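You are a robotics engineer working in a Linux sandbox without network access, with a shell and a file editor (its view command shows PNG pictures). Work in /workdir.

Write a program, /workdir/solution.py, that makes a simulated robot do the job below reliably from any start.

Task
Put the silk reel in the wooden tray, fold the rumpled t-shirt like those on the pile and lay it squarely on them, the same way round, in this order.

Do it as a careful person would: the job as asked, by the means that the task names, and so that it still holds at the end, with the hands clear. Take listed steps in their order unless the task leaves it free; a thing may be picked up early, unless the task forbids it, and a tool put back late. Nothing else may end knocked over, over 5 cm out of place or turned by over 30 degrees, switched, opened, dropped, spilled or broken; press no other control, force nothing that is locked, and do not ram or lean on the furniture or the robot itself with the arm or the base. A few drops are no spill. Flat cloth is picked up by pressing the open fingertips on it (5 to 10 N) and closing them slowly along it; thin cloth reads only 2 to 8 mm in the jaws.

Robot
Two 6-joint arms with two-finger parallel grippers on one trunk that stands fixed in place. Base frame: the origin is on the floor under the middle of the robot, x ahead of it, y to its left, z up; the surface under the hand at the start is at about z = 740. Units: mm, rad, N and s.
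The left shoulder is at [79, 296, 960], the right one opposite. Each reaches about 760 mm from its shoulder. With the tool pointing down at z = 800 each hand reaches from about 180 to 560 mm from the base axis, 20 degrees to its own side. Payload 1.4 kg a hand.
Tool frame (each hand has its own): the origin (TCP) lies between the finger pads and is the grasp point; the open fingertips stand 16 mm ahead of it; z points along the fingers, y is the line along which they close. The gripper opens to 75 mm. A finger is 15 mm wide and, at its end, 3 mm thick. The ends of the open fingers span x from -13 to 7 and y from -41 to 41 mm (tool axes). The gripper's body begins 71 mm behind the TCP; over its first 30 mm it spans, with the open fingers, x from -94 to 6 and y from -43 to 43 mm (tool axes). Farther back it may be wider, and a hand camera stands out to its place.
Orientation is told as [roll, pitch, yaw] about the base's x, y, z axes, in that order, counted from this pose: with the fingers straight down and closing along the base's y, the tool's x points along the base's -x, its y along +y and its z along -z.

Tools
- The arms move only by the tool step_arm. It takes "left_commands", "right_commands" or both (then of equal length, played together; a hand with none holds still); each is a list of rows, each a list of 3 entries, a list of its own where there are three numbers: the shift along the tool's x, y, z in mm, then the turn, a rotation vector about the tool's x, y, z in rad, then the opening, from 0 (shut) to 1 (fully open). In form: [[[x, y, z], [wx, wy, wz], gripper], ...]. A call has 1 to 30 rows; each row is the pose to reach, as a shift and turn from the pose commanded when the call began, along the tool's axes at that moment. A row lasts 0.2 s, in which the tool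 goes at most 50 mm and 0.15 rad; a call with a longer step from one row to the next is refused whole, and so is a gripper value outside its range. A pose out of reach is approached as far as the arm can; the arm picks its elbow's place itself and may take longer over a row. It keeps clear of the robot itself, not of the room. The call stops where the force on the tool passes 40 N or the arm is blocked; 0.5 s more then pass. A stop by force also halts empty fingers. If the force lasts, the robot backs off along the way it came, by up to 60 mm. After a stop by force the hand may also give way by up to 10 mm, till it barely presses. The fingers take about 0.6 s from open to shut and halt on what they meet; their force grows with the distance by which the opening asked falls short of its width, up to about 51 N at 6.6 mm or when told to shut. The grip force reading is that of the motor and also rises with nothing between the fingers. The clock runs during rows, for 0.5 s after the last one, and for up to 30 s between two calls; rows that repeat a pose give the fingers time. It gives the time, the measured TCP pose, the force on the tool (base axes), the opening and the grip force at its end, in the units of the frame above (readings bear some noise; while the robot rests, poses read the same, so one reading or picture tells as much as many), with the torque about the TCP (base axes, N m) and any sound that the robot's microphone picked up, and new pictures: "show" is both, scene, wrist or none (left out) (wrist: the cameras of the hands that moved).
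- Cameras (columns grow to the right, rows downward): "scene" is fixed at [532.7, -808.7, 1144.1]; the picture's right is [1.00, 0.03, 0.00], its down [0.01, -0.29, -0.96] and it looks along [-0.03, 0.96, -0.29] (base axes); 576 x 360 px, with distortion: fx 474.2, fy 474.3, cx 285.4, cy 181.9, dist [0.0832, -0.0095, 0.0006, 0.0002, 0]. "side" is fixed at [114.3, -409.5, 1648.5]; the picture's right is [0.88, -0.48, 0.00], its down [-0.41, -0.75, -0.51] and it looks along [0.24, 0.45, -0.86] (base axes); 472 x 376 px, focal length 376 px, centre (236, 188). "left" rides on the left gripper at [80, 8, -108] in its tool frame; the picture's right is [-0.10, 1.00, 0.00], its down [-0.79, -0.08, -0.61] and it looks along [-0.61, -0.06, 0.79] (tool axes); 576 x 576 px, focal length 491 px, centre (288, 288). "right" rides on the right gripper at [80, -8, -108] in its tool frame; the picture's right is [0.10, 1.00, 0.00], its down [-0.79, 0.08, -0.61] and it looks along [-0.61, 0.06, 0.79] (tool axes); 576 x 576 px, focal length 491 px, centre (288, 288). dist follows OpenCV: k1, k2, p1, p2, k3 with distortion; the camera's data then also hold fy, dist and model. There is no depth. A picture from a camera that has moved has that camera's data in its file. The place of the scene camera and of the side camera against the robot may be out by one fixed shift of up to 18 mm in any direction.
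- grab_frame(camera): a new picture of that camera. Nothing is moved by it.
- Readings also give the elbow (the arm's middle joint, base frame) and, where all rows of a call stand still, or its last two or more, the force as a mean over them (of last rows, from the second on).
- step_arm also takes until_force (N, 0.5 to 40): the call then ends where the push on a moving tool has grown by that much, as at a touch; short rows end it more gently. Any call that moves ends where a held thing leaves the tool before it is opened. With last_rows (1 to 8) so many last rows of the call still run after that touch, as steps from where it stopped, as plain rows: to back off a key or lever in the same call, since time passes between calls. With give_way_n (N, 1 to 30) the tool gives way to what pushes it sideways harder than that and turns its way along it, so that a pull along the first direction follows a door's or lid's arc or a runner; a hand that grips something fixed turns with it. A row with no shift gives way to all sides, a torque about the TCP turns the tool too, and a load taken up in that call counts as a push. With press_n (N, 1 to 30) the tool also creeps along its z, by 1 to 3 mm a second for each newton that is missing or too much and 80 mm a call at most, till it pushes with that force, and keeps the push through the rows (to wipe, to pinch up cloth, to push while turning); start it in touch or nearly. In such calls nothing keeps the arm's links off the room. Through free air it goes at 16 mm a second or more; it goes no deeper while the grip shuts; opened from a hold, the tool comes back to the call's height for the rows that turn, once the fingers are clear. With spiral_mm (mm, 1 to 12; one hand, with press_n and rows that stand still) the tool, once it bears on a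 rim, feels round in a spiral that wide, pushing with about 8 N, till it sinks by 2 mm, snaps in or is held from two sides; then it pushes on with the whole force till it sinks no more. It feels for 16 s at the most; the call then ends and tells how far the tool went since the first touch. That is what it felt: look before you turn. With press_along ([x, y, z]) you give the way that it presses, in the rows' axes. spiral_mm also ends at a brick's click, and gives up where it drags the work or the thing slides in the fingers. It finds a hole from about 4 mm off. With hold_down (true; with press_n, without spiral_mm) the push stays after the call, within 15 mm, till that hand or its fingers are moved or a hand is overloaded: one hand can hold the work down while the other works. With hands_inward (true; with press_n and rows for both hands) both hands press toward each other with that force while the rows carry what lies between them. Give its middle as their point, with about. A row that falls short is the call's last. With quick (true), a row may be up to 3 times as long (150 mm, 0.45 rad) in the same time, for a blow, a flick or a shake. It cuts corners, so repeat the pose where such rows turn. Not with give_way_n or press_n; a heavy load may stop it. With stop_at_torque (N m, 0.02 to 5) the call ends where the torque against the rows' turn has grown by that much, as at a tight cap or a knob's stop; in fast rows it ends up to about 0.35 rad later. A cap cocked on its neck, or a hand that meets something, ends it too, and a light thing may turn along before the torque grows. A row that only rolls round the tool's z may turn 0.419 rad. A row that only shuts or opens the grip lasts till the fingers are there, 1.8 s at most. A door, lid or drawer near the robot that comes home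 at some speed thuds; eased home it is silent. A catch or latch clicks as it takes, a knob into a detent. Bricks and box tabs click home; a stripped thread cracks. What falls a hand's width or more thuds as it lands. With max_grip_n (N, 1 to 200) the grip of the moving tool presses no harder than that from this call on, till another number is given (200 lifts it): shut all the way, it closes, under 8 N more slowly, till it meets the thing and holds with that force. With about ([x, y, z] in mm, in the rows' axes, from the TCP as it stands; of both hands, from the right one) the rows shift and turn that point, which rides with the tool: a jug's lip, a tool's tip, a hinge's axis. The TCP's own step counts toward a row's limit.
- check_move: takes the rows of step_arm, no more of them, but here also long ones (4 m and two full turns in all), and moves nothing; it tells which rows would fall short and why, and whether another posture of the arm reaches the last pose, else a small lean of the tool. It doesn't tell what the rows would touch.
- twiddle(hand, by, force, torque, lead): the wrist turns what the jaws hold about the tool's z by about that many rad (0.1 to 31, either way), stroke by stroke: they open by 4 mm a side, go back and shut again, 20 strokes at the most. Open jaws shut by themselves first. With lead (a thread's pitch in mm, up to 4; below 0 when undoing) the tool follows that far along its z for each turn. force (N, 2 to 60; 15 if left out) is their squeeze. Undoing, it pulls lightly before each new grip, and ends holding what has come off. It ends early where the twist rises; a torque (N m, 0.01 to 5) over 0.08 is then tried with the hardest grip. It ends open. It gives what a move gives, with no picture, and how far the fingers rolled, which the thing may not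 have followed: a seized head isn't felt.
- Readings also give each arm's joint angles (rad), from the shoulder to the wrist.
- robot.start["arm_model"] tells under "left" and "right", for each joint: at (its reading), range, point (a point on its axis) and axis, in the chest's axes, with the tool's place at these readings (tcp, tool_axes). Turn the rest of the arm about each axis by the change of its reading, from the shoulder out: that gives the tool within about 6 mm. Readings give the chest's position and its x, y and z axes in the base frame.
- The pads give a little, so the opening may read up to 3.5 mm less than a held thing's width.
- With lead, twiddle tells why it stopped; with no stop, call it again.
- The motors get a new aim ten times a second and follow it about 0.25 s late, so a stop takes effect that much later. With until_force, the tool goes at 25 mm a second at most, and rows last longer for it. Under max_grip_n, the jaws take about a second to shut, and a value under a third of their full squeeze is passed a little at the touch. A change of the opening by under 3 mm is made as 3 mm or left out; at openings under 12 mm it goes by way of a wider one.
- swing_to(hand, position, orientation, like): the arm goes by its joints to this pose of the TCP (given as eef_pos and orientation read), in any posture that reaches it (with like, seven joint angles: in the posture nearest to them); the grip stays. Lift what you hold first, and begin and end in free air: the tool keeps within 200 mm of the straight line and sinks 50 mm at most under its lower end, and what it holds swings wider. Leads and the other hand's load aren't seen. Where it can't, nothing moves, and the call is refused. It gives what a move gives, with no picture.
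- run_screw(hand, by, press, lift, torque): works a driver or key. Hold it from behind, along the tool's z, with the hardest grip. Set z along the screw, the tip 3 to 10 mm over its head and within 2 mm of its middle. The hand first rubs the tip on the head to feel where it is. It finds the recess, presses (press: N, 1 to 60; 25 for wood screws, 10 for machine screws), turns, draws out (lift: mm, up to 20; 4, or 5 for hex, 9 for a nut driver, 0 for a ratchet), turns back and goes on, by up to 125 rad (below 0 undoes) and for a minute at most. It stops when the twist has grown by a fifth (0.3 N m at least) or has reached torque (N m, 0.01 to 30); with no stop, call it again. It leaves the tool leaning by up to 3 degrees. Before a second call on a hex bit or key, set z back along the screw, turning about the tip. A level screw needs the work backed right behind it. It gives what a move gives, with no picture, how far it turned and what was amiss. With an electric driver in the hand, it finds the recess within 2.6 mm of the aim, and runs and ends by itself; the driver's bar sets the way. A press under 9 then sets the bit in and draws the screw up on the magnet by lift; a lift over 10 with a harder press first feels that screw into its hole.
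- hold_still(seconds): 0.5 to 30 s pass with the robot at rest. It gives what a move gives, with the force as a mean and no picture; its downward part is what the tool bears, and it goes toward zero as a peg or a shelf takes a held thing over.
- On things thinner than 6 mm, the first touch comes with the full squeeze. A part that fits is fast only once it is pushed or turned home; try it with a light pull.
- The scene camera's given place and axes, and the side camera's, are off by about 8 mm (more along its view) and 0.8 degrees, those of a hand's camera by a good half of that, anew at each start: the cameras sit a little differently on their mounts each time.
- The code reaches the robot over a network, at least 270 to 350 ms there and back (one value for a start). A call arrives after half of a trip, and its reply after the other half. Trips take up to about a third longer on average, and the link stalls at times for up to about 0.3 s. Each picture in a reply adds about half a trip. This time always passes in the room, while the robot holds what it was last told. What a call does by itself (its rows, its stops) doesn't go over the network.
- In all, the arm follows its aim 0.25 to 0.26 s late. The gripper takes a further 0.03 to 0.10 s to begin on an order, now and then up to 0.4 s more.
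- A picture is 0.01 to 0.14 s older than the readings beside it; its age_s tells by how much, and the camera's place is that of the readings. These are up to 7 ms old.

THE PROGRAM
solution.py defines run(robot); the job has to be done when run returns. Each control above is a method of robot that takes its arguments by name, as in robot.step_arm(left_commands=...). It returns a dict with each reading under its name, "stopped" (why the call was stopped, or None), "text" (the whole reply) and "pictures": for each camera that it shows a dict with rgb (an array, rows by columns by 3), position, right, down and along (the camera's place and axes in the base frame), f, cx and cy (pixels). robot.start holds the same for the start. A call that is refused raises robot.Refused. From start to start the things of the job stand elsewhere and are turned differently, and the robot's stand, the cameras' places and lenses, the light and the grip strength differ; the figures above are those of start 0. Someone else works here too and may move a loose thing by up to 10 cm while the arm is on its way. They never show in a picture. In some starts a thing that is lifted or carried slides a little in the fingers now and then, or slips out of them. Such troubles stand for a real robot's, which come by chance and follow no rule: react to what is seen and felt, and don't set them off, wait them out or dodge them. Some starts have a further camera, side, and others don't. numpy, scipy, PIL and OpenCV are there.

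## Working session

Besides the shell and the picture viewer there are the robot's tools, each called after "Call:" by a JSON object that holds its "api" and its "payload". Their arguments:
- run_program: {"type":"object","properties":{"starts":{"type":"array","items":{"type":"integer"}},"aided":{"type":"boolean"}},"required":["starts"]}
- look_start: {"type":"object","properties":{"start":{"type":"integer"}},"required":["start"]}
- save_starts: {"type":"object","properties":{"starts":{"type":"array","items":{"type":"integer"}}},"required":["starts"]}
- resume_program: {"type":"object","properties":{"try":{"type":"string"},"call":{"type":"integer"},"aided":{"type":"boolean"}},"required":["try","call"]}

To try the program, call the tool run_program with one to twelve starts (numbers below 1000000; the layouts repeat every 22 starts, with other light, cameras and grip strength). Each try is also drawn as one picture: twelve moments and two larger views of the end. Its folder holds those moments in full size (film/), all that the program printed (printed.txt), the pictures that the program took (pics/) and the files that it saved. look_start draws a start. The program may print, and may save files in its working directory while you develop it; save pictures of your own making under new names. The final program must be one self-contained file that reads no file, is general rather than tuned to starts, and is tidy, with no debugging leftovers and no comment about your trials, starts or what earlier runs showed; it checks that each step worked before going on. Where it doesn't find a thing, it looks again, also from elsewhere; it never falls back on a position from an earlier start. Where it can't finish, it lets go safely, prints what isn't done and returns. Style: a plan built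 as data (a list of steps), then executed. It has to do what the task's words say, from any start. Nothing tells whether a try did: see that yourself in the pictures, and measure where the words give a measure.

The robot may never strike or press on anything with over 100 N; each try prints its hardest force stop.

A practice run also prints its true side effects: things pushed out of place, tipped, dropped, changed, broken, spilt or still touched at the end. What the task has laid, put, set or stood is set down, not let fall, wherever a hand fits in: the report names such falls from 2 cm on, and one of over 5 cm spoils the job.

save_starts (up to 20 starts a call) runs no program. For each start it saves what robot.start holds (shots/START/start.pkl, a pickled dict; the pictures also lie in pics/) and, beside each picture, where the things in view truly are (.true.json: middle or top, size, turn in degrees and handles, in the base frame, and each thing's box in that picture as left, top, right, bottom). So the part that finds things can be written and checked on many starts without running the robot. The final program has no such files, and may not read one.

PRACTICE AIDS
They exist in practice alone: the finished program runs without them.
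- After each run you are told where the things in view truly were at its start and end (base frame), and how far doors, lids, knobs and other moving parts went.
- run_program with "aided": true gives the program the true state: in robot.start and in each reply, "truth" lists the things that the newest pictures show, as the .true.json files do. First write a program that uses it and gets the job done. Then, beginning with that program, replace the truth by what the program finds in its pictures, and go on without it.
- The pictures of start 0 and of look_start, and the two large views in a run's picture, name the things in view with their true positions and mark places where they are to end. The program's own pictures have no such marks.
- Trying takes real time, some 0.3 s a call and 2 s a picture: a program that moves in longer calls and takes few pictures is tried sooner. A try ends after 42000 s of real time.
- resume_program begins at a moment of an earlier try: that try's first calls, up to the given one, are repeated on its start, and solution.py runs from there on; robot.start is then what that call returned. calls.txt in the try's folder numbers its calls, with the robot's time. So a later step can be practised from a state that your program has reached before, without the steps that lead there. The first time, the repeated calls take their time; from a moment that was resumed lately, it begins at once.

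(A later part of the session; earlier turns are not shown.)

```bash
cd /workdir/dev && ls -la . src && wc -l src/* *.py && cat build.sh
```

```text
.:
total 25520
drwxr-xr-x 4 agent agent    4096 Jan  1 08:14 .
drwxr-xr-x 7 agent agent    4096 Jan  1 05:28 ..
-rw-r--r-- 1 agent agent    1587 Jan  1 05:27 base0.py
-rw-r--r-- 1 agent agent    3240 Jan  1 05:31 bot1.py
-rwxr-xr-x 1 agent agent     279 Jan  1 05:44 build.sh
-rw-r--r-- 1 agent agent     321 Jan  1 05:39 cal0.py
-rw-r--r-- 1 agent agent    5626 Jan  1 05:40 cal1.py
-rw-r--r-- 1 agent agent     508 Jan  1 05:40 cal2.py
-rw-r--r-- 1 agent agent 4391483 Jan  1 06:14 col.pkl
-rw-r--r-- 1 agent agent    1423 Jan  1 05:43 col.py
-rw-r--r-- 1 agent agent    2296 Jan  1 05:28 exp1.py
-rw-r--r-- 1 agent agent    8324 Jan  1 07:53 exp10.py
-rw-r--r-- 1 agent agent     730 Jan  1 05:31 exp2.py
-rw-r--r-- 1 agent agent     960 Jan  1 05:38 exp3.py
-rw-r--r-- 1 agent agent    3973 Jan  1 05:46 exp4.py
-rw-r--r-- 1 agent agent    3700 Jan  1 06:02 exp5.py
-rw-r--r-- 1 agent agent    3969 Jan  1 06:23 exp6.py
-rw-r--r-- 1 agent agent    1443 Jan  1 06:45 exp7.py
-rw-r--r-- 1 agent agent    3743 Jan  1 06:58 exp8.py
-rw-r--r-- 1 agent agent    4616 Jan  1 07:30 exp9.py
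-rw-r--r-- 1 agent agent    2828 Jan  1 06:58 fake.py
-rw-r--r-- 1 agent agent     895 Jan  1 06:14 fitcol.py
-rw-r--r-- 1 agent agent    2409 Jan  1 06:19 fitcol2.py
-rw-r--r-- 1 agent agent     940 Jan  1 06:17 fitcol3.py
-rw-r--r-- 1 agent agent  132735 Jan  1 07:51 geo.pkl
-rw-r--r-- 1 agent agent  334599 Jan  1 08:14 geo0.pkl
-rw-r--r-- 1 agent agent  334600 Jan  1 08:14 geo1.pkl
-rw-r--r-- 1 agent agent    2644 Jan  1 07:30 harness.py
-rw-r--r-- 1 agent agent     832 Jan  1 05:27 kin0.py
-rw-r--r-- 1 agent agent     876 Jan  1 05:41 kp.py
-rw-r--r-- 1 agent agent   19393 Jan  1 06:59 layouts.json
-rw-r--r-- 1 agent agent   61266 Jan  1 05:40 m_005_start2.pkl
-rw-r--r-- 1 agent agent   44706 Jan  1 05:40 m_005_start3.pkl
-rw-r--r-- 1 agent agent   66891 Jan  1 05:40 m_005_start37.pkl
-rw-r--r-- 1 agent agent   46434 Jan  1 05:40 m_005_start9.pkl
-rw-r--r-- 1 agent agent     413 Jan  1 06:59 mktruth.py
-rw-r--r-- 1 agent agent     576 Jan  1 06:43 mm.py
-rw-r--r-- 1 agent agent     890 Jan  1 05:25 mont.py
drwxr-xr-x 3 agent agent    4096 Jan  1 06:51 old
-rw-r--r-- 1 agent agent    1877 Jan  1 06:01 rec.py
-rw-r--r-- 1 agent agent     514 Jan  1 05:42 room.py
-rw-r--r-- 1 agent agent 3555737 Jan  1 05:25 scene0.png
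-rw-r--r-- 1 agent agent 3543046 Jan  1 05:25 scene1.png
-rw-r--r-- 1 agent agent     718 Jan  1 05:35 show.py
-rw-r--r-- 1 agent agent 3311957 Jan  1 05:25 side0.png
-rw-r--r-- 1 agent agent 3373476 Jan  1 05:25 side1.png
drwxr-xr-x 2 agent agent    4096 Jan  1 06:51 src
-rw-r--r-- 1 agent agent     726 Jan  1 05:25 summ.py
-rw-r--r-- 1 agent agent 1353620 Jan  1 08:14 t.png
-rw-r--r-- 1 agent agent  750846 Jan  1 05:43 t2.png
-rw-r--r-- 1 agent agent  249906 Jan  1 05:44 t_005_start2.png
-rw-r--r-- 1 agent agent  259970 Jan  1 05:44 t_005_start3.png
-rw-r--r-- 1 agent agent  214457 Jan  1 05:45 t_005_start37.png
-rw-r--r-- 1 agent agent  243010 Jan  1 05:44 t_005_start9.png
-rw-r--r-- 1 agent agent     732 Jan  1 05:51 tc.py
-rw-r--r-- 1 agent agent    1289 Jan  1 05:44 tcal.py
-rw-r--r-- 1 agent agent     805 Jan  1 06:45 tfail.py
-rw-r--r-- 1 agent agent    1427 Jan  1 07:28 tfail2.py
-rw-r--r-- 1 agent agent    1232 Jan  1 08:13 tgeo.py
-rw-r--r-- 1 agent agent    1497 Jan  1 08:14 tgeo2.py
-rw-r--r-- 1 agent agent    1391 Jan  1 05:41 tips.py
-rw-r--r-- 1 agent agent    1158 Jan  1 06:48 tk.py
-rw-r--r-- 1 agent agent    2318 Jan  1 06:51 tplan.py
-rw-r--r-- 1 agent agent    1280 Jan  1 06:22 tpost.py
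-rw-r--r-- 1 agent agent    1065 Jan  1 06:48 tsag.py
-rw-r--r-- 1 agent agent    1317 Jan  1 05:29 vis.py
-rw-r--r-- 1 agent agent 3576807 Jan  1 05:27 w.png
-rw-r--r-- 1 agent agent    8703 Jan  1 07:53 xcommon.py

src:
total 52
drwxr-xr-x 2 agent agent 4096 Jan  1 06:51 .
drwxr-xr-x 4 agent agent 4096 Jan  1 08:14 ..
-rw-r--r-- 1 agent agent  546 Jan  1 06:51 00_head.py
-rw-r--r-- 1 agent agent 4471 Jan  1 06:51 10_geometry.py
-rw-r--r-- 1 agent agent 7283 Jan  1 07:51 12_paths.py
-rw-r--r-- 1 agent agent 3429 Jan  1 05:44 20_views.py
-rw-r--r-- 1 agent agent 7195 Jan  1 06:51 30_calib.py
-rw-r--r-- 1 agent agent 7357 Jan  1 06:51 40_rig.py
-rw-r--r-- 1 agent agent 2039 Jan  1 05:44 50_map.py
    25 src/00_head.py
   125 src/10_geometry.py
   135 src/12_paths.py
    66 src/20_views.py
   134 src/30_calib.py
   148 src/40_rig.py
    56 src/50_map.py
    33 base0.py
    62 bot1.py
     8 cal0.py
   105 cal1.py
    12 cal2.py
    24 col.py
    41 exp1.py
   101 exp10.py
    15 exp2.py
    14 exp3.py
    58 exp4.py
    54 exp5.py
    51 exp6.py
    27 exp7.py
    45 exp8.py
    47 exp9.py
    40 fake.py
    16 fitcol.py
    38 fitcol2.py
    16 fitcol3.py
    45 harness.py
    19 kin0.py
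    14 kp.py
    10 mktruth.py
    12 mm.py
    15 mont.py
    35 rec.py
     9 room.py
    15 show.py
    13 summ.py
    16 tc.py
    18 tcal.py
    13 tfail.py
    24 tfail2.py
    18 tgeo.py
    17 tgeo2.py
    25 tips.py
    20 tk.py
    32 tplan.py
    20 tpost.py
    18 tsag.py
    23 vis.py
   130 xcommon.py
  2057 total
#!/bin/bash
# usage: build.sh [experiment files...]; without any, the final program
cd /workdir/dev
if [ $# -eq 0 ]; then cat src/*.py > ../solution.py; else cat src/*.py harness.py "$@" > ../solution.py; fi
python3 -c "import ast;ast.parse(open('/workdir/solution.py').read())"
```

```bash
cd /workdir/dev && cat src/00_head* src/10_geometry* src/12_paths*
```

```text
"""Put the silk reel in the tray, fold the t-shirt and lay it on the pile."""
from collections import namedtuple

import cv2
import numpy as np
from scipy.linalg import block_diag
from scipy.optimize import least_squares
from scipy.spatial.transform import Rotation

cv2.setNumThreads(1)

HANDS = ("left", "right")
SIDE = {"left": 1.0, "right": -1.0}
OTHER = {"left": "right", "right": "left"}
TABLE_Z = 740.0
OPEN = 75.0


class Trouble(Exception):
    """A step cannot be finished."""


class Stopped(Trouble):
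    """A move was cut short."""


# ---------------------------------------------------------------- geometry and kinematics

Pose = namedtuple("Pose", "p R")
DOWN = np.diag([-1.0, 1.0, -1.0])
TIP = np.array([-2.0, 0.0, 16.0])            # middle between the fingertips, from the TCP in tool axes
WRIST_TO_TIP = TIP + [44.0, 0.0, 166.3]
UPPER_ARM, FOREARM = 264.0, np.hypot(245.0, 60.0)
LINK_OFFSETS = np.array([(0, 0, 0), (20, 0, 0), (0, 0, UPPER_ARM), (245, 0, 60), (0, 0, -74), (0, 0, 0)])
JOINT_AXES = (2, 1, 1, 1, 0, 2)
JOINT_ZEROS = np.array([0, 0, -np.pi / 2, -np.pi / 2, 0, 0])
JOINT_LOW = np.array([-2.55, -1.50, 0.30, -1.55, -1.55, -2.07])
JOINT_HIGH = np.array([2.55, 2.02, 3.02, 1.55, 1.55, 2.07])


def turned(axis, angle):
    """The turn about a base axis (0, 1 or 2), for one angle or an array of them."""
    i, j = (axis + 1) % 3, (axis + 2) % 3
    R = np.zeros(np.shape(angle) + (3, 3))
    R[..., axis, axis] = 1
    R[..., i, i] = R[..., j, j] = np.cos(angle)
    R[..., j, i], R[..., i, j] = np.sin(angle), -np.sin(angle)
    return R


def rotvec(R):
    return Rotation.from_matrix(R).as_rotvec()


def norm(v):
    return float(np.linalg.norm(v))


def unit(v):
    return np.asarray(v, float) / max(norm(v), 1e-9)


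def wrap(a):
    return (a + np.pi) % (2 * np.pi) - np.pi


def heading(v):
    return np.arctan2(np.asarray(v)[..., 1], np.asarray(v)[..., 0])


def direction(a):
    return np.array([np.cos(a), np.sin(a)])


def at_height(xy, h):
    """The point h mm over the table at xy."""
    return np.array([xy[0], xy[1], TABLE_Z + h])


def shoulder(hand):
    return np.array([60.0, 300.0 * SIDE[hand], 960.0])


def azimuth(hand, p):
    return heading(np.asarray(p)[:2] - shoulder(hand)[:2])


def reach(hand, p):
    return norm(np.asarray(p)[:2] - shoulder(hand)[:2])


def attitude(yaw, tilt=0.0):
    """Fingers down, the camera facing along yaw, then the fingertips swung out that way by tilt."""
    return turned(2, yaw) @ turned(1, -np.asarray(tilt)) @ DOWN


def angles_of(R):
    """The yaw and the tilt of an attitude."""
    yaw = wrap(heading(R[:, 1]) - np.pi / 2)
    return yaw, np.arctan2(R[:2, 2] @ direction(yaw), -R[2, 2])


def forward(hand, q):
    """The fingertips' pose at joint angles q (one set or many), with each link's origin and axes."""
    p, R = shoulder(hand) + np.zeros(q.shape[:-1] + (3,)), np.eye(3)
    origins, frames = [], []
    for joint, axis in enumerate(JOINT_AXES):
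        p = p + R @ LINK_OFFSETS[joint]
        R = R @ turned(axis, q[..., joint] + JOINT_ZEROS[joint])
        origins.append(p)
        frames.append(R)
    return Pose(p + R @ DOWN @ WRIST_TO_TIP, R @ DOWN), origins, frames


def inverse(hand, pose):
    """The joint angles for a fingertip pose; a pose too far away gives a stretched arm."""
    w = pose.p - pose.R @ WRIST_TO_TIP - shoulder(hand)
    swing = heading(w)
    A = turned(2, -swing) @ pose.R
    lean = np.arcsin(np.clip(A[1, 2], -1, 1))
    pitch = np.arctan2(-A[0, 2], -A[2, 2])
    G = turned(0, -lean) @ turned(1, -pitch) @ A @ DOWN
    r, z = np.hypot(w[0], w[1]) - 20 + 74 * np.sin(pitch), w[2] + 74 * np.cos(pitch)
    bend = np.arccos(np.clip((r * r + z * z - UPPER_ARM ** 2 - FOREARM ** 2) / (2 * UPPER_ARM * FOREARM), -1, 1))
    lift = np.arctan2(r, z) - np.arctan2(FOREARM * np.sin(bend), UPPER_ARM + FOREARM * np.cos(bend))
    elbow = bend + np.arctan2(60, 245)
    return np.array([swing, lift, elbow, pitch + np.pi - lift - elbow, lean, heading(G[:, 0])])


def load_torques(origins, frames, point, weight):
    """The torque (N m) about each joint of a weight (N) that hangs at a point."""
    torques = []
    for origin, frame, axis in zip(origins, frames, JOINT_AXES):
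        lever = point - origin
        torques.append(lever[..., 0] * frame[..., 1, axis] - lever[..., 1] * frame[..., 0, axis])
    return 1e-3 * weight * np.stack(torques, axis=-1)


def weight_torques(hand, q):
    """The torque of the arm's own weight about each joint."""
    tool, origins, frames = forward(hand, q)
    parts = ((11.8, (origins[1] + origins[2]) / 2, 1), (9.8, (origins[2] + origins[3]) / 2, 2),
             (13.7, origins[4] + 60 * tool.R[..., 2], 4))
    return sum(load_torques(origins, frames, centre, weight) * (np.arange(6) <= last) for weight, centre, last in parts)


def bent(q, torques, errors):
    """The angles at which the links truly stand when the joints read q."""
    return q + errors[:6] + torques * [0, errors[6], errors[7], errors[8], errors[8], 0]


# ---------------------------------------------------------------- planning the way of both arms
# A goal is a place for the fingertips with a wished yaw, tilt and roll (the left fingertip higher than the right).
# Its slack tells how much each may be missed: mm across, mm in height, and rad of yaw, tilt and roll.

Goal = namedtuple("Goal", "p yaw tilt slack roll", defaults=(0.0,))
ROAM, LOOK = (60, 12, 2.0, 1.5, 2.0), (8, 8, 0.08, 0.05, 0.2)
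CARRY, LEVEL = (0.7, 0.7, 0.5, 0.6, 1.0), (0.5, 0.5, 0.2, 0.3, 0.01)
KNOT_SPACING, JOINT_STEP = 35.0, 0.3
PLATFORM_FRONT, PLATFORM_Z, PLATFORM_HALF = 165.0, 845.5, 26.5

# An arm as balls (link, x, y, z, radius): the hand with its camera, the wrist, the forearm and the upper arm.
BALLS = np.array([(5, -36, 0, -146, 24), (5, -39, 42, -91, 14), (5, -39, -42, -91, 14), (5, 41, 48, -98, 20),
                  (5, 41, -48, -98, 20), (5, 0, 0, -51, 32), (5, 0, 0, 0, 34), (5, -64, 0, -53, 10),
                  (5, -122, 0, -44, 18), (4, 55, 0, 0, 38), (4, 106, 0, 0, 42), (3, 0, 0, 0, 44)]
                 + [(2, x, 0, 60, 36) for x in (200, 155, 110, 65, 20)]
                 + [(1, 0, 0, z, 45) for z in (50, 105, 160, 215)] + [(2, 0, 0, 0, 56)], float)
RADII = BALLS[:, 4]
HAND_PART, UPPER_PART = slice(1, 10), slice(17, 21)


def ball_centres(hand, q):
    _, origins, frames = forward(hand, q)
    return np.stack([origins[int(ball[0])] + frames[int(ball[0])] @ ball[1:4] for ball in BALLS], axis=-2)


def ball_gaps(a, b, radii_a, radii_b):
    """For each ball of a, the gap to the nearest ball of b."""
    squares = (a * a).sum(axis=-1)[..., None] + (b * b).sum(axis=-1)[..., None, :] - 2 * a @ b.swapaxes(-1, -2)
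    return (np.sqrt(np.maximum(squares, 1e-6)) - radii_b).min(axis=-1) - radii_a


def crowding(room, wanted, scale):
    return (np.maximum(wanted - room, 0) / scale) ** 2


def shortcomings(arms, q, goals, margin):
    """How badly the joint angles (..., knot, hand, joint) miss the goals or crowd joint ends and obstacles."""
    terms, centres = [], []
    for index, hand in enumerate(HANDS):
        own, goal = q[..., index, :], goals[hand]
        tip = arms[hand].true_pose(own)
        terms += [(tip.p - goal.p) / goal.slack[:, [0, 0, 1]],
                  (wrap(heading(tip.R[..., 1]) - np.pi / 2 - goal.yaw) / goal.slack[:, 2])[..., None],
                  (tip.R[..., 2] - attitude(goal.yaw, goal.tilt)[..., 2]) / goal.slack[:, 3:4],
                  ((tip.R[..., 2, 1] - goal.roll) / goal.slack[:, 4])[..., None],
                  crowding(np.minimum(own - JOINT_LOW, JOINT_HIGH - own), 0.14 + margin / 300, 0.035),
                  crowding(own[..., 2:3], 0.9, 0.4)]
        centres.append(ball_centres(hand, own))
        near, radii = centres[-1][..., HAND_PART, :], RADII[HAND_PART]
        ahead, beside = near[..., 0] - PLATFORM_FRONT, abs(near[..., 2] - PLATFORM_Z) - PLATFORM_HALF
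        to_platform = np.hypot(np.maximum(ahead, 0), np.maximum(beside, 0)) + np.minimum(np.maximum(ahead, beside), 0)
        to_arm = ball_gaps(near, centres[-1][..., UPPER_PART, :], radii, RADII[UPPER_PART])
        terms += [crowding(gap, wanted + margin, 10) for gap, wanted in
                  ((to_platform - radii, 20), (to_arm, 30), (near[..., 2] - radii - TABLE_Z, 40))]
    apart = 40 + margin + 0.4 * np.maximum(*(goals[hand].slack[:, :1] for hand in HANDS))
    return np.concatenate(terms + [crowding(ball_gaps(*centres, RADII, RADII), apart, 10)], axis=-1)


def knots_through(arms, stations, way):
    """Goals at short steps from where the hands are through the stations; a hand left out stays."""
    last = {hand: arms[hand].goal for hand in HANDS}
    knots = {hand: [] for hand in HANDS}
    for station in stations:
        ends = {hand: station.get(hand, last[hand]) for hand in HANDS}
        count = max(int(norm(ends[hand].p - last[hand].p) / KNOT_SPACING + abs(ends[hand].yaw - last[hand].yaw) / 0.4)
                    for hand in HANDS) + 1
        for hand in HANDS:
            a, b = last[hand], ends[hand]
            for s in np.arange(1, count + 1) / count:
                slack = way if way and s < 1 and hand in station else b.slack
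                knots[hand].append(Goal(*(u + (v - u) * s for u, v in zip(a[:3], b[:3])), slack, b.roll))
        last = ends
    return knots


def first_guess(hand, goal):
    """Joint angles for a goal, with the fingers swung outward as far as reach demands."""
    outward = azimuth(hand, goal.p)
    for swing in np.arange(0, 1.6, 0.1):
        R = turned(2, outward) @ turned(1, -swing) @ turned(2, -outward) @ attitude(goal.yaw, goal.tilt)
        q = inverse(hand, Pose(goal.p, R))
        if q[2] > 0.7 and q[3] < 1.45:
            break
    return np.clip(q, JOINT_LOW + 0.2, JOINT_HIGH - 0.1)


def smooth_path(arms, knots, margin=0.0):
    """The joint angles (knot, hand, joint) that best meet the knots on a smooth way from the present ones."""
    goals = {hand: Goal(*map(np.array, zip(*knots[hand]))) for hand in HANDS}
    q = np.array([[first_guess(hand, goal) for goal in knots[hand]] for hand in HANDS]).swapaxes(0, 1)
    start, count = np.array([[arms[hand].q for hand in HANDS]]), len(q)
    steps = np.kron(np.eye(count) - np.eye(count, k=-1), np.eye(12)) / JOINT_STEP
    stiffness, nudges = steps.T @ steps, 1e-5 * np.eye(13, 12, k=-1).reshape(13, 1, 2, 6)

    def cost(path):
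        return np.sum(shortcomings(arms, path, goals, margin) ** 2) + np.sum((steps @ (path - start).ravel()) ** 2)

    best, damping = cost(q), 30.0
    for _ in range(60):
        misses = shortcomings(arms, q + nudges, goals, margin)
        slopes = (misses[1:] - misses[0]).swapaxes(0, 1) / 1e-5
        curvature = block_diag(*(slopes @ slopes.swapaxes(1, 2))) + stiffness
        gradient = (slopes @ misses[0][..., None]).ravel() + stiffness @ (q - start).ravel()
        while damping < 1e8:
            trial = q - np.linalg.solve(curvature + damping * np.eye(q.size), gradient).reshape(q.shape)
            if cost(trial) < best:
                break
            damping *= 4
        else:
            break
        gain, q, damping = best - cost(trial), trial, damping / 3
        best -= gain
        if gain < 0.002 * count and damping < 100:
            break
    return q



def strains(arms, stations):
    """For each of many stations, how badly the best posture of both arms meets it."""
    goals = {hand: Goal(*map(np.array, zip(*(station[hand] for station in stations)))) for hand in HANDS}
    q = np.array([[first_guess(hand, station[hand]) for hand in HANDS] for station in stations])
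    nudges, damping = 1e-5 * np.eye(13, 12, k=-1).reshape(13, 1, 2, 6), np.full(len(q), 30.0)
    best = np.sum(shortcomings(arms, q, goals, 0) ** 2, axis=1)
    for _ in range(14):
        misses = shortcomings(arms, q + nudges, goals, 0)
        slopes = (misses[1:] - misses[0]).swapaxes(0, 1) / 1e-5
        curvature = slopes @ slopes.swapaxes(1, 2) + damping[:, None, None] * np.eye(12)
        trial = q - np.linalg.solve(curvature, slopes @ misses[0][..., None]).reshape(q.shape)
        cost = np.sum(shortcomings(arms, trial, goals, 0) ** 2, axis=1)
        better = cost < best
        q[better], best[better] = trial[better], cost[better]
        damping *= np.where(better, 0.4, 8)
    return best
```

```bash
cd /workdir/dev && cat src/20_views* src/30_calib* src/40_rig* src/50_map*
```

```text
# ---------------------------------------------------------------- pictures

CLEAR_OF_GRIPPER = [(0, 0), (575, 0), (575, 290), (450, 165), (385, 165), (385, 380),
                    (205, 380), (205, 165), (130, 165), (0, 300)]
Colours = namedtuple("Colours", "table cloth wood red")


def classify(rgb):
    """Sorts the pixels by colour into green table, yellow cloth, brown wood and red."""
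    r, g, b = cv2.split(cv2.GaussianBlur(rgb, (0, 0), 1.0).astype(np.float32) + 4)
    redness, yellowness = np.log(r / g), np.log(g / b)
    glaring = (g > 245) & (r > 245) & (yellowness > 0.04)
    return Colours(table=(redness < -0.07) & (yellowness < 0.2),
                   cloth=(redness > -0.1) & (yellowness > np.maximum(0.18, 0.1 + 1.25 * redness)) | glaring,
                   wood=(redness > 0.16) & (redness < 0.7) & (yellowness > 0.03) & (yellowness < 1.15 * redness),
                   red=(redness > 0.42) & (yellowness < 0.6 * redness))


class View:
    """A picture from a hand's camera, with the arm's readings at that moment."""

    def __init__(self, arm, picture, reading):
        self.arm, self.rgb = arm, picture["rgb"]
        self.K = np.array([[picture["f"], 0, picture["cx"] - 0.5], [0, picture["f"], picture["cy"] - 0.5], [0, 0, 1]])
        self.q = inverse(arm.hand, reading)
        self.torques = weight_torques(arm.hand, self.q)
        axes = np.column_stack([picture["right"], picture["down"], picture["along"]])
        self.mount = Pose(reading.R.T @ (picture["position"] - reading.p), reading.R.T @ axes)
        self.camera = self.camera_with(arm.errors)

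    def camera_with(self, errors):
        tool = forward(self.arm.hand, bent(self.q, self.torques, errors))[0]
        mount = remounted(self.mount, errors)
        return Pose(tool.p + tool.R @ mount.p, tool.R @ mount.R)

    def rays(self, pixels):
        pixels = np.asarray(pixels, float).reshape(-1, 2)
        return np.column_stack([pixels, np.ones(len(pixels))]) @ np.linalg.inv(self.K).T

    def to_plane(self, pixels, h=0.0):
        """Where the pixels lie if they show something h mm over the table."""
        d = self.rays(pixels) @ self.camera.R.T
        return self.camera.p[:2] + d[:, :2] * ((TABLE_Z + h - self.camera.p[2]) / np.minimum(d[:, 2:], -1e-3))

    def project(self, points):
        u = (np.asarray(points, float).reshape(-1, 3) - self.camera.p) @ self.camera.R @ self.K.T
        return u[:, :2] / np.maximum(u[:, 2:], 1e-3)

    def homography(self, origin, step, h=0.0):
        """From a grid over the table (columns along x, rows along y) to the picture."""
        c = self.camera.p
        return self.K @ self.camera.R.T @ np.array([[step, 0, origin[0] - c[0]], [0, step, origin[1] - c[1]],
                                                    [0, 0, TABLE_Z + h - c[2]]])

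    def warp(self, image, origin, size, step, h=0.0):
        return cv2.warpPerspective(image, self.homography(origin, step, h), size,
                                   flags=cv2.WARP_INVERSE_MAP | cv2.INTER_LINEAR)

    def depths(self, h=0.0):
        """For each pixel, how far ahead of the camera the level h mm over the table lies."""
        a = self.camera.R[2] @ np.linalg.inv(self.K)
        rows, columns = np.ogrid[:self.rgb.shape[0], :self.rgb.shape[1]]
        slope = np.minimum(a[0] * columns + a[1] * rows + a[2], -1e-3)
        return ((TABLE_Z + h - self.camera.p[2]) / slope).astype(np.float32)


# ---------------------------------------------------------------- self-calibration
# An arm's errors: six joint offsets, the give of three joints under the arm's weight,
# and the shift and turn of the camera on its mount.

ERROR_SPREAD = np.array([.008, .008, .008, .04, .04, .04, .001, .001, .003, 4, 4, 6, .005, .005, .005])
USUAL_ERRORS = np.array([0, 0, 0, 0, 0, 0, .0005, .0005, .008, 0, 0, 0, 0, 0, 0])
FINGER_POINTS = np.array([[4.2, -39.4, 16.0], [4.2, 39.4, 16.0]]) - TIP


def remounted(mount, errors):
    return Pose(mount.p + errors[9:12], Rotation.from_rotvec(errors[12:15]).as_matrix() @ mount.R)


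def find_fingers(views):
    """The open fingers are the colourless part of all pictures: their points, and the mask beside them."""
    colour = np.mean([np.ptp(cv2.GaussianBlur(v.rgb, (0, 0), 0.8), axis=2) for v in views], axis=0)
    expected = (FINGER_POINTS - views[0].mount.p) @ views[0].mount.R @ views[0].K.T
    clear = np.zeros(colour.shape, np.uint8)
    cv2.fillPoly(clear, [np.array(CLEAR_OF_GRIPPER)], 1)
    found = []
    for (u, v), outward in zip((expected[:, :2] / expected[:, 2:]).astype(int), (-1, 1)):
        window = colour[v - 50:v + 70, u - 75:u + 75]
        level = 0.6 * np.percentile(window[80:], 8) + 0.4 * np.percentile(window[:20], 30)
        dark = cv2.morphologyEx((window < level).astype(np.uint8), cv2.MORPH_OPEN, np.ones((3, 3)))
        labels = cv2.connectedComponents(dark)[1]
        rows, columns = np.nonzero(labels == np.bincount(labels[-1], dark[-1], 1).argmax())
        if not 5 < rows.min() < 95:
            return None, clear
        found.append((u - 75 + columns[rows <= rows.min() + 2].mean(), v - 50.5 + rows.min()))
    if abs(found[1][0] - found[0][0] - 265) > 45:
        return None, clear
    clear[:400] = 1
    for (u, v), outward in zip(found, (-1, 1)):
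        outline = [(-10, -8), (8, -8), (55, 52), (260, 250), (-30, 250), (-30, 130), (-22, 30)]
        cv2.fillPoly(clear, [np.array([(u + outward * a, v + b) for a, b in outline], np.int32)], 0)
    return np.array(found), clear


def table_texture(view):
    """The fine grain of the bare table, seen from above at 1 mm a pixel: (grain, mask, origin)."""
    usable = classify(view.rgb).table & (view.arm.clear > 0) & (view.depths() < 560)
    usable = cv2.erode(usable.astype(np.uint8), np.ones((9, 9)))
    if usable.sum() < 3000:
        return None
    places = view.to_plane(np.argwhere(usable)[::50, ::-1])
    origin = np.floor(places.min(axis=0)) - 30
    size = tuple(int(s) for s in places.max(axis=0) + 30 - origin)
    mask = (view.warp(usable.astype(np.float32), origin, size, 1.0) > 0.99).astype(np.float32)
    shade = view.warp(np.log(view.rgb.mean(axis=2, dtype=np.float32) + 8), origin, size, 1.0) * mask
    fine, coarse = (cv2.GaussianBlur(shade, (0, 0), s) / (cv2.GaussianBlur(mask, (0, 0), s) + 1e-6) for s in (1.2, 4))
    return np.clip(fine - coarse, -0.04, 0.04) * mask, mask.astype(np.uint8), origin


def find_patch(patch, texture, place, radius):
    """Where a patch lies in a table texture, within the radius of a place, or None."""
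    grain, mask, origin = texture
    half = patch.shape[0] // 2
    x, y = (place - origin).astype(int)
    if not (0 <= x < mask.shape[1] and 0 <= y < mask.shape[0] and mask[y, x]):
        return None
    x0, y0 = max(x - half - radius, 0), max(y - half - radius, 0)
    score = cv2.matchTemplate(grain[y0:y + half + radius + 1, x0:x + half + radius + 1], patch, cv2.TM_CCORR_NORMED)
    _, best, _, (u, v) = cv2.minMaxLoc(score)
    if best < 0.55 or u in (0, score.shape[1] - 1) or v in (0, score.shape[0] - 1):
        return None
    fine = [0.5 * (a - c) / min(a - 2 * b + c, -1e-6) for a, b, c in (score[v, u - 1:u + 2], score[v - 1:v + 2, u])]
    score[max(v - 5, 0):v + 6, max(u - 5, 0):u + 6] = 0
    return origin + [x0 + half + u, y0 + half + v] + fine if score.max() < 0.85 * best else None


def match_table(views, radius, half=24):
    """Pairs of rays from two views that meet on one mark of the table: rows of (view, ray, view, ray)."""
    textures = [(i, t) for i, t in enumerate(map(table_texture, views)) if t is not None]
    pairs = []
    for i, (grain, mask, origin) in textures:
        inside = cv2.erode(mask, np.ones((2 * half - 7, 2 * half - 7)))
        marks = cv2.goodFeaturesToTrack(grain, 30, 0.05, 25, mask=inside, blockSize=25)
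        for x, y in [] if marks is None else marks[:, 0].astype(int):
            patch, place = grain[y - half:y + half + 1, x - half:x + half + 1], origin + [x, y]
            for j, texture in textures:
                again = find_patch(patch, texture, place, radius) if j != i else None
                if again is not None:
                    pairs.append([i, *views[i].rays(views[i].project(at_height(place, 0)))[0],
                                  j, *views[j].rays(views[j].project(at_height(again, 0)))[0]])
    return np.array(pairs).reshape(-1, 8)


def calibrate(arms, views):
    """Fits both arms' errors so that all views agree about the table. Returns how many matches agree."""
    own = {hand: [v for v in views if v.arm is arms[hand]] for hand in HANDS}
    fingers = {}
    for hand in HANDS:
        fingers[hand], arms[hand].clear = find_fingers(own[hand])

    def errors_of(x):
        return dict(zip(HANDS, USUAL_ERRORS + x.reshape(2, -1) * ERROR_SPREAD))

    def gaps(x, pairs):
        errors = errors_of(x)
        cameras = [v.camera_with(errors[v.arm.hand]) for v in views]
        p, R = np.array([c.p for c in cameras]), np.array([c.R for c in cameras])
        hits = []
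        for half in (pairs[:, :4], pairs[:, 4:]):
            index = half[:, 0].astype(int)
            d = np.einsum("nij,nj->ni", R[index], half[:, 1:])
            hits.append(p[index, :2] + d[:, :2] * (TABLE_Z - p[index, 2:]) / d[:, 2:])
        return hits[0] - hits[1]

    def priors(x):
        terms = [x]
        for hand, errors in errors_of(x).items():
            for view in own[hand][:2]:
                true_tip = forward(hand, bent(view.q, view.torques, errors))[0].p
                terms.append((true_tip - forward(hand, view.q)[0].p) / 6)
            if fingers[hand] is not None:
                mount = remounted(own[hand][0].mount, errors)
                seen = (FINGER_POINTS - mount.p) @ mount.R @ own[hand][0].K.T
                terms.append((seen[:, :2] / seen[:, 2:] - fingers[hand]).ravel() / 1.5)
        return np.concatenate(terms)

    x = ((np.array([arms[hand].errors for hand in HANDS]) - USUAL_ERRORS) / ERROR_SPREAD).ravel()
    for radius, scales in ((60, (30, 10, 5, 3)), (20, (3, 3))):
        pairs = match_table(views, radius)
        for scale in scales:
            weights = 1 / np.hypot(1, np.linalg.norm(gaps(x, pairs), axis=1, keepdims=True) / scale)
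            weights /= 2 * np.sqrt(1 + len(pairs) / 80)
            x = least_squares(lambda y: np.r_[(gaps(y, pairs) * weights).ravel(), priors(y)], x, max_nfev=3).x
        for hand, errors in errors_of(x).items():
            arms[hand].errors = errors
        for view in views:
            view.camera = view.camera_with(view.arm.errors)
    return int(np.sum(np.linalg.norm(gaps(x, pairs), axis=1) < 4))


# ---------------------------------------------------------------- moving the arms

ROW_TIME, ROW_SHIFT, ROW_TURN = 0.2, 46.0, 0.135
JOINT_STIFFNESS = np.array([80.0, 80.0, 80.0, 10.0, 10.0, 10.0])        # N m per rad
JOINT_FRICTION = np.array([0.004, 0.013, 0.008, 0.007, 0.006, 0.006])   # by which a joint trails its command, in rad


class Arm:
    """What is known of one arm: its errors, the angles q that it should read, and those that it was told."""

    def __init__(self, hand, q, opening):
        self.hand, self.opening = hand, opening
        self.errors, self.clear = USUAL_ERRORS.copy(), None
        self.rest_at(q)

    def rest_at(self, q):
        self.q = self.told = q
        tip = self.true_pose(q)
        self.goal = Goal(tip.p, *angles_of(tip.R), LOOK)

    def true_pose(self, q):
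        return forward(self.hand, bent(q, weight_torques(self.hand, q), self.errors))[0]

    def leading(self, path):
        """The commands for a path: they run ahead of it by as much as friction holds the joints back."""
        lead, commands = np.clip(self.told - self.q, -JOINT_FRICTION, JOINT_FRICTION), []
        for before, q in zip([self.q, *path], path):
            lead = np.clip(lead + 1.5 * (q - before), -JOINT_FRICTION, JOINT_FRICTION)
            commands.append(q + lead)
        return commands

    def pressing(self, force):
        """The command that presses the fingertips straight down where they are."""
        tip, origins, frames = forward(self.hand, self.q)
        torques = load_torques(origins, frames, tip.p, force)
        return self.q + torques / JOINT_STIFFNESS + JOINT_FRICTION * np.tanh(torques / 0.1)

    def rows(self, commands, openings):
        start, poses = forward(self.hand, self.told)[0], forward(self.hand, np.array(commands))[0]
        shifts = (poses.p - poses.R @ TIP - start.p + start.R @ TIP) @ start.R
        return [[shift.tolist(), turn.tolist(), float(opening / OPEN)]
                for shift, turn, opening in zip(shifts, rotvec(start.R.T @ poses.R), openings)]


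class Rig:
    """Both arms, moved together along planned paths."""

    def __init__(self, robot):
        self.robot, self.reply = robot, robot.start
        self.arms = {hand: Arm(hand, inverse(hand, self.reading(hand)), OPEN if self.width(hand) > 40 else 0.0)
                     for hand in HANDS}

    def reading(self, hand):
        R = Rotation.from_euler("xyz", self.reply[hand + "_orientation"]).as_matrix() @ DOWN
        return Pose(np.array(self.reply[hand + "_eef_pos"]) + R @ TIP, R)

    def pose(self, hand):
        """Where the fingertips truly are."""
        return self.arms[hand].true_pose(inverse(hand, self.reading(hand)))

    def width(self, hand):
        return self.reply[hand + "_gripper_width"]

    def views(self):
        pictures = self.reply.get("pictures") or {}
        return [View(self.arms[hand], pictures[hand], self.reading(hand)) for hand in HANDS if hand in pictures]

    def restart(self, hands=HANDS):
        """Sets the commands to where the hands are, so that shifts count from a known pose."""
        for hand in hands:
            pose = self.reading(hand)
            self.arms[hand].rest_at(inverse(hand, pose))
            try:
                self.reply = self.robot.swing_to(hand=hand, position=(pose.p - pose.R @ TIP).tolist(),
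                                                 orientation=Rotation.from_matrix(pose.R @ DOWN).as_euler("xyz").tolist())
            except self.robot.Refused:
                continue

    def play(self, commands, openings=None, **options):
        """Runs one call, with a row for each command. Raises Stopped if it is cut short."""
        for hand, track in commands.items():
            arm = self.arms[hand]
            widths = (openings or {}).get(hand, [arm.opening] * len(track))
            options[hand + "_commands"] = arm.rows(track, widths)
            arm.told, arm.opening = track[-1], widths[-1]
        self.reply = self.robot.step_arm(**options)
        stopped = self.reply["stopped"] or next((key for key in self.reply if "out of reach" in key), None)
        if stopped:
            self.restart(commands)
            raise Stopped(stopped)

    def in_rows(self, path, speed):
        """The commands of both arms for a path, at steps that fit into a row."""
        knots = {hand: [arm.told, *arm.leading(path[:, index])] for index, (hand, arm) in enumerate(self.arms.items())}
        needs = []
        for hand in HANDS:
            tips = forward(hand, np.array(knots[hand]))[0]
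            needs += [np.linalg.norm(np.diff(tips.p - tips.R @ TIP, axis=0), axis=1) / min(speed * ROW_TIME, ROW_SHIFT),
                      np.linalg.norm(rotvec(tips.R[:-1].swapaxes(1, 2) @ tips.R[1:]), axis=1) / ROW_TURN]
        times = np.r_[0, np.cumsum(np.max(needs, axis=0) + 1e-3)]
        rows = np.linspace(0, times[-1], int(times[-1]) + 2)[1:]
        return {hand: np.column_stack([np.interp(rows, times, joint) for joint in np.transpose(knots[hand])])
                for hand in HANDS}

    def in_reach(self, commands):
        count = len(commands["left"])
        picked = np.unique(np.linspace(0, count - 1, min(count, 30)).round().astype(int))
        rows = {hand + "_commands": arm.rows(commands[hand][picked], [arm.opening] * 30) for hand, arm in self.arms.items()}
        return "fall short" not in self.robot.check_move(**rows)["text"]

    def move(self, *stations, speed=200, way=None, rest=0, show="none", **options):
        """Takes the hands through the stations, each a goal for one hand or both."""
        knots = knots_through(self.arms, stations, way)
        for margin in (0, 12, 28):
            path = smooth_path(self.arms, knots, margin)
            commands = self.in_rows(path, speed)
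            if self.in_reach(commands):
                break
        else:
            raise Trouble("the arms find no way")
        count = len(commands["left"])
        rows = np.minimum(np.arange(count + rest), count - 1)
        parts = np.array_split(rows, -(-len(rows) // 30))
        for part in parts:
            self.play({hand: commands[hand][part] for hand in HANDS}, show=show if part is parts[-1] else "none", **options)
        for index, (hand, arm) in enumerate(self.arms.items()):
            arm.q, arm.goal = path[-1, index], knots[hand][-1]

    def set_jaws(self, hands, openings, **options):
        """Steps the jaws through the openings while the hands stand still."""
        self.play({hand: [self.arms[hand].told] * len(openings) for hand in hands},
                  {hand: openings for hand in hands}, **options)

    def look(self, station):
        """Takes the open hands to the station, through free air, and returns what their cameras show."""
        for hand in station:
            self.arms[hand].opening = OPEN
        self.move(station, speed=230, way=ROAM, rest=1, show="wrist")
        return [view for view in self.views() if view.arm.hand in station]


def viewpoint(hand, radius, inward, height, tilt=0.0, turn=0.0):
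    """A goal by its distance from the shoulder and by angles in degrees, mirrored for the two hands."""
    swing = -SIDE[hand] * np.radians(inward)
    place = shoulder(hand)[:2] + radius * direction(swing)
    return Goal(at_height(place, height), swing + SIDE[hand] * np.radians(turn), np.radians(tilt), LOOK)


# ---------------------------------------------------------------- maps of the table

MAP_ORIGIN, MAP_SIZE, MAP_STEP = np.array([100.0, -760.0]), (400, 760), 2.0


def to_cells(xy):
    return (np.asarray(xy, float)[..., :2] - MAP_ORIGIN) / MAP_STEP


def to_places(cells):
    return np.asarray(cells, float) * MAP_STEP + MAP_ORIGIN


def disc(radius):
    size = 2 * int(round(radius / MAP_STEP)) + 1
    return cv2.getStructuringElement(cv2.MORPH_ELLIPSE, (size, size))


def painted(outline):
    mask = np.zeros(MAP_SIZE[::-1], np.uint8)
    cv2.fillPoly(mask, [np.round(to_cells(outline)).astype(np.int32)], 1)
    return mask


def outlines(mask):
    """The outer outlines of a mask's patches, the largest first."""
    found = cv2.findContours(mask.astype(np.uint8), cv2.RETR_EXTERNAL, cv2.CHAIN_APPROX_NONE)[0]
    return [to_places(c[:, 0]) for c in sorted(found, key=cv2.contourArea, reverse=True)]


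def area(outline):
    return cv2.contourArea(np.asarray(outline, np.float32))


class TableMap:
    """Several views merged as seen from above, for things h mm over the table."""

    def __init__(self, views, h=2.0):
        votes = np.zeros(MAP_SIZE[::-1] + (4,), np.float32)
        self.rgb = np.zeros(MAP_SIZE[::-1] + (3,), np.uint8)
        best = np.zeros(MAP_SIZE[::-1], np.float32)
        for view in views:
            depths = view.depths(h)
            weight = view.arm.clear * (depths < 900) * (300 / depths) ** 3
            weight[[0, -1]] = weight[:, [0, -1]] = 0
            layers = np.dstack(classify(view.rgb)) * weight[..., None]
            seen = view.warp(layers.astype(np.float32), MAP_ORIGIN, MAP_SIZE, MAP_STEP, h)
            votes += seen
            total = seen.sum(axis=2)
            self.rgb[total > best] = view.warp(view.rgb, MAP_ORIGIN, MAP_SIZE, MAP_STEP, h)[total > best]
            best = np.maximum(best, total)
        self.seen = best > 0
        winner = votes.argmax(axis=2)
        self.table, self.cloth, self.wood, self.red = (self.seen & (winner == k) for k in range(4))
```

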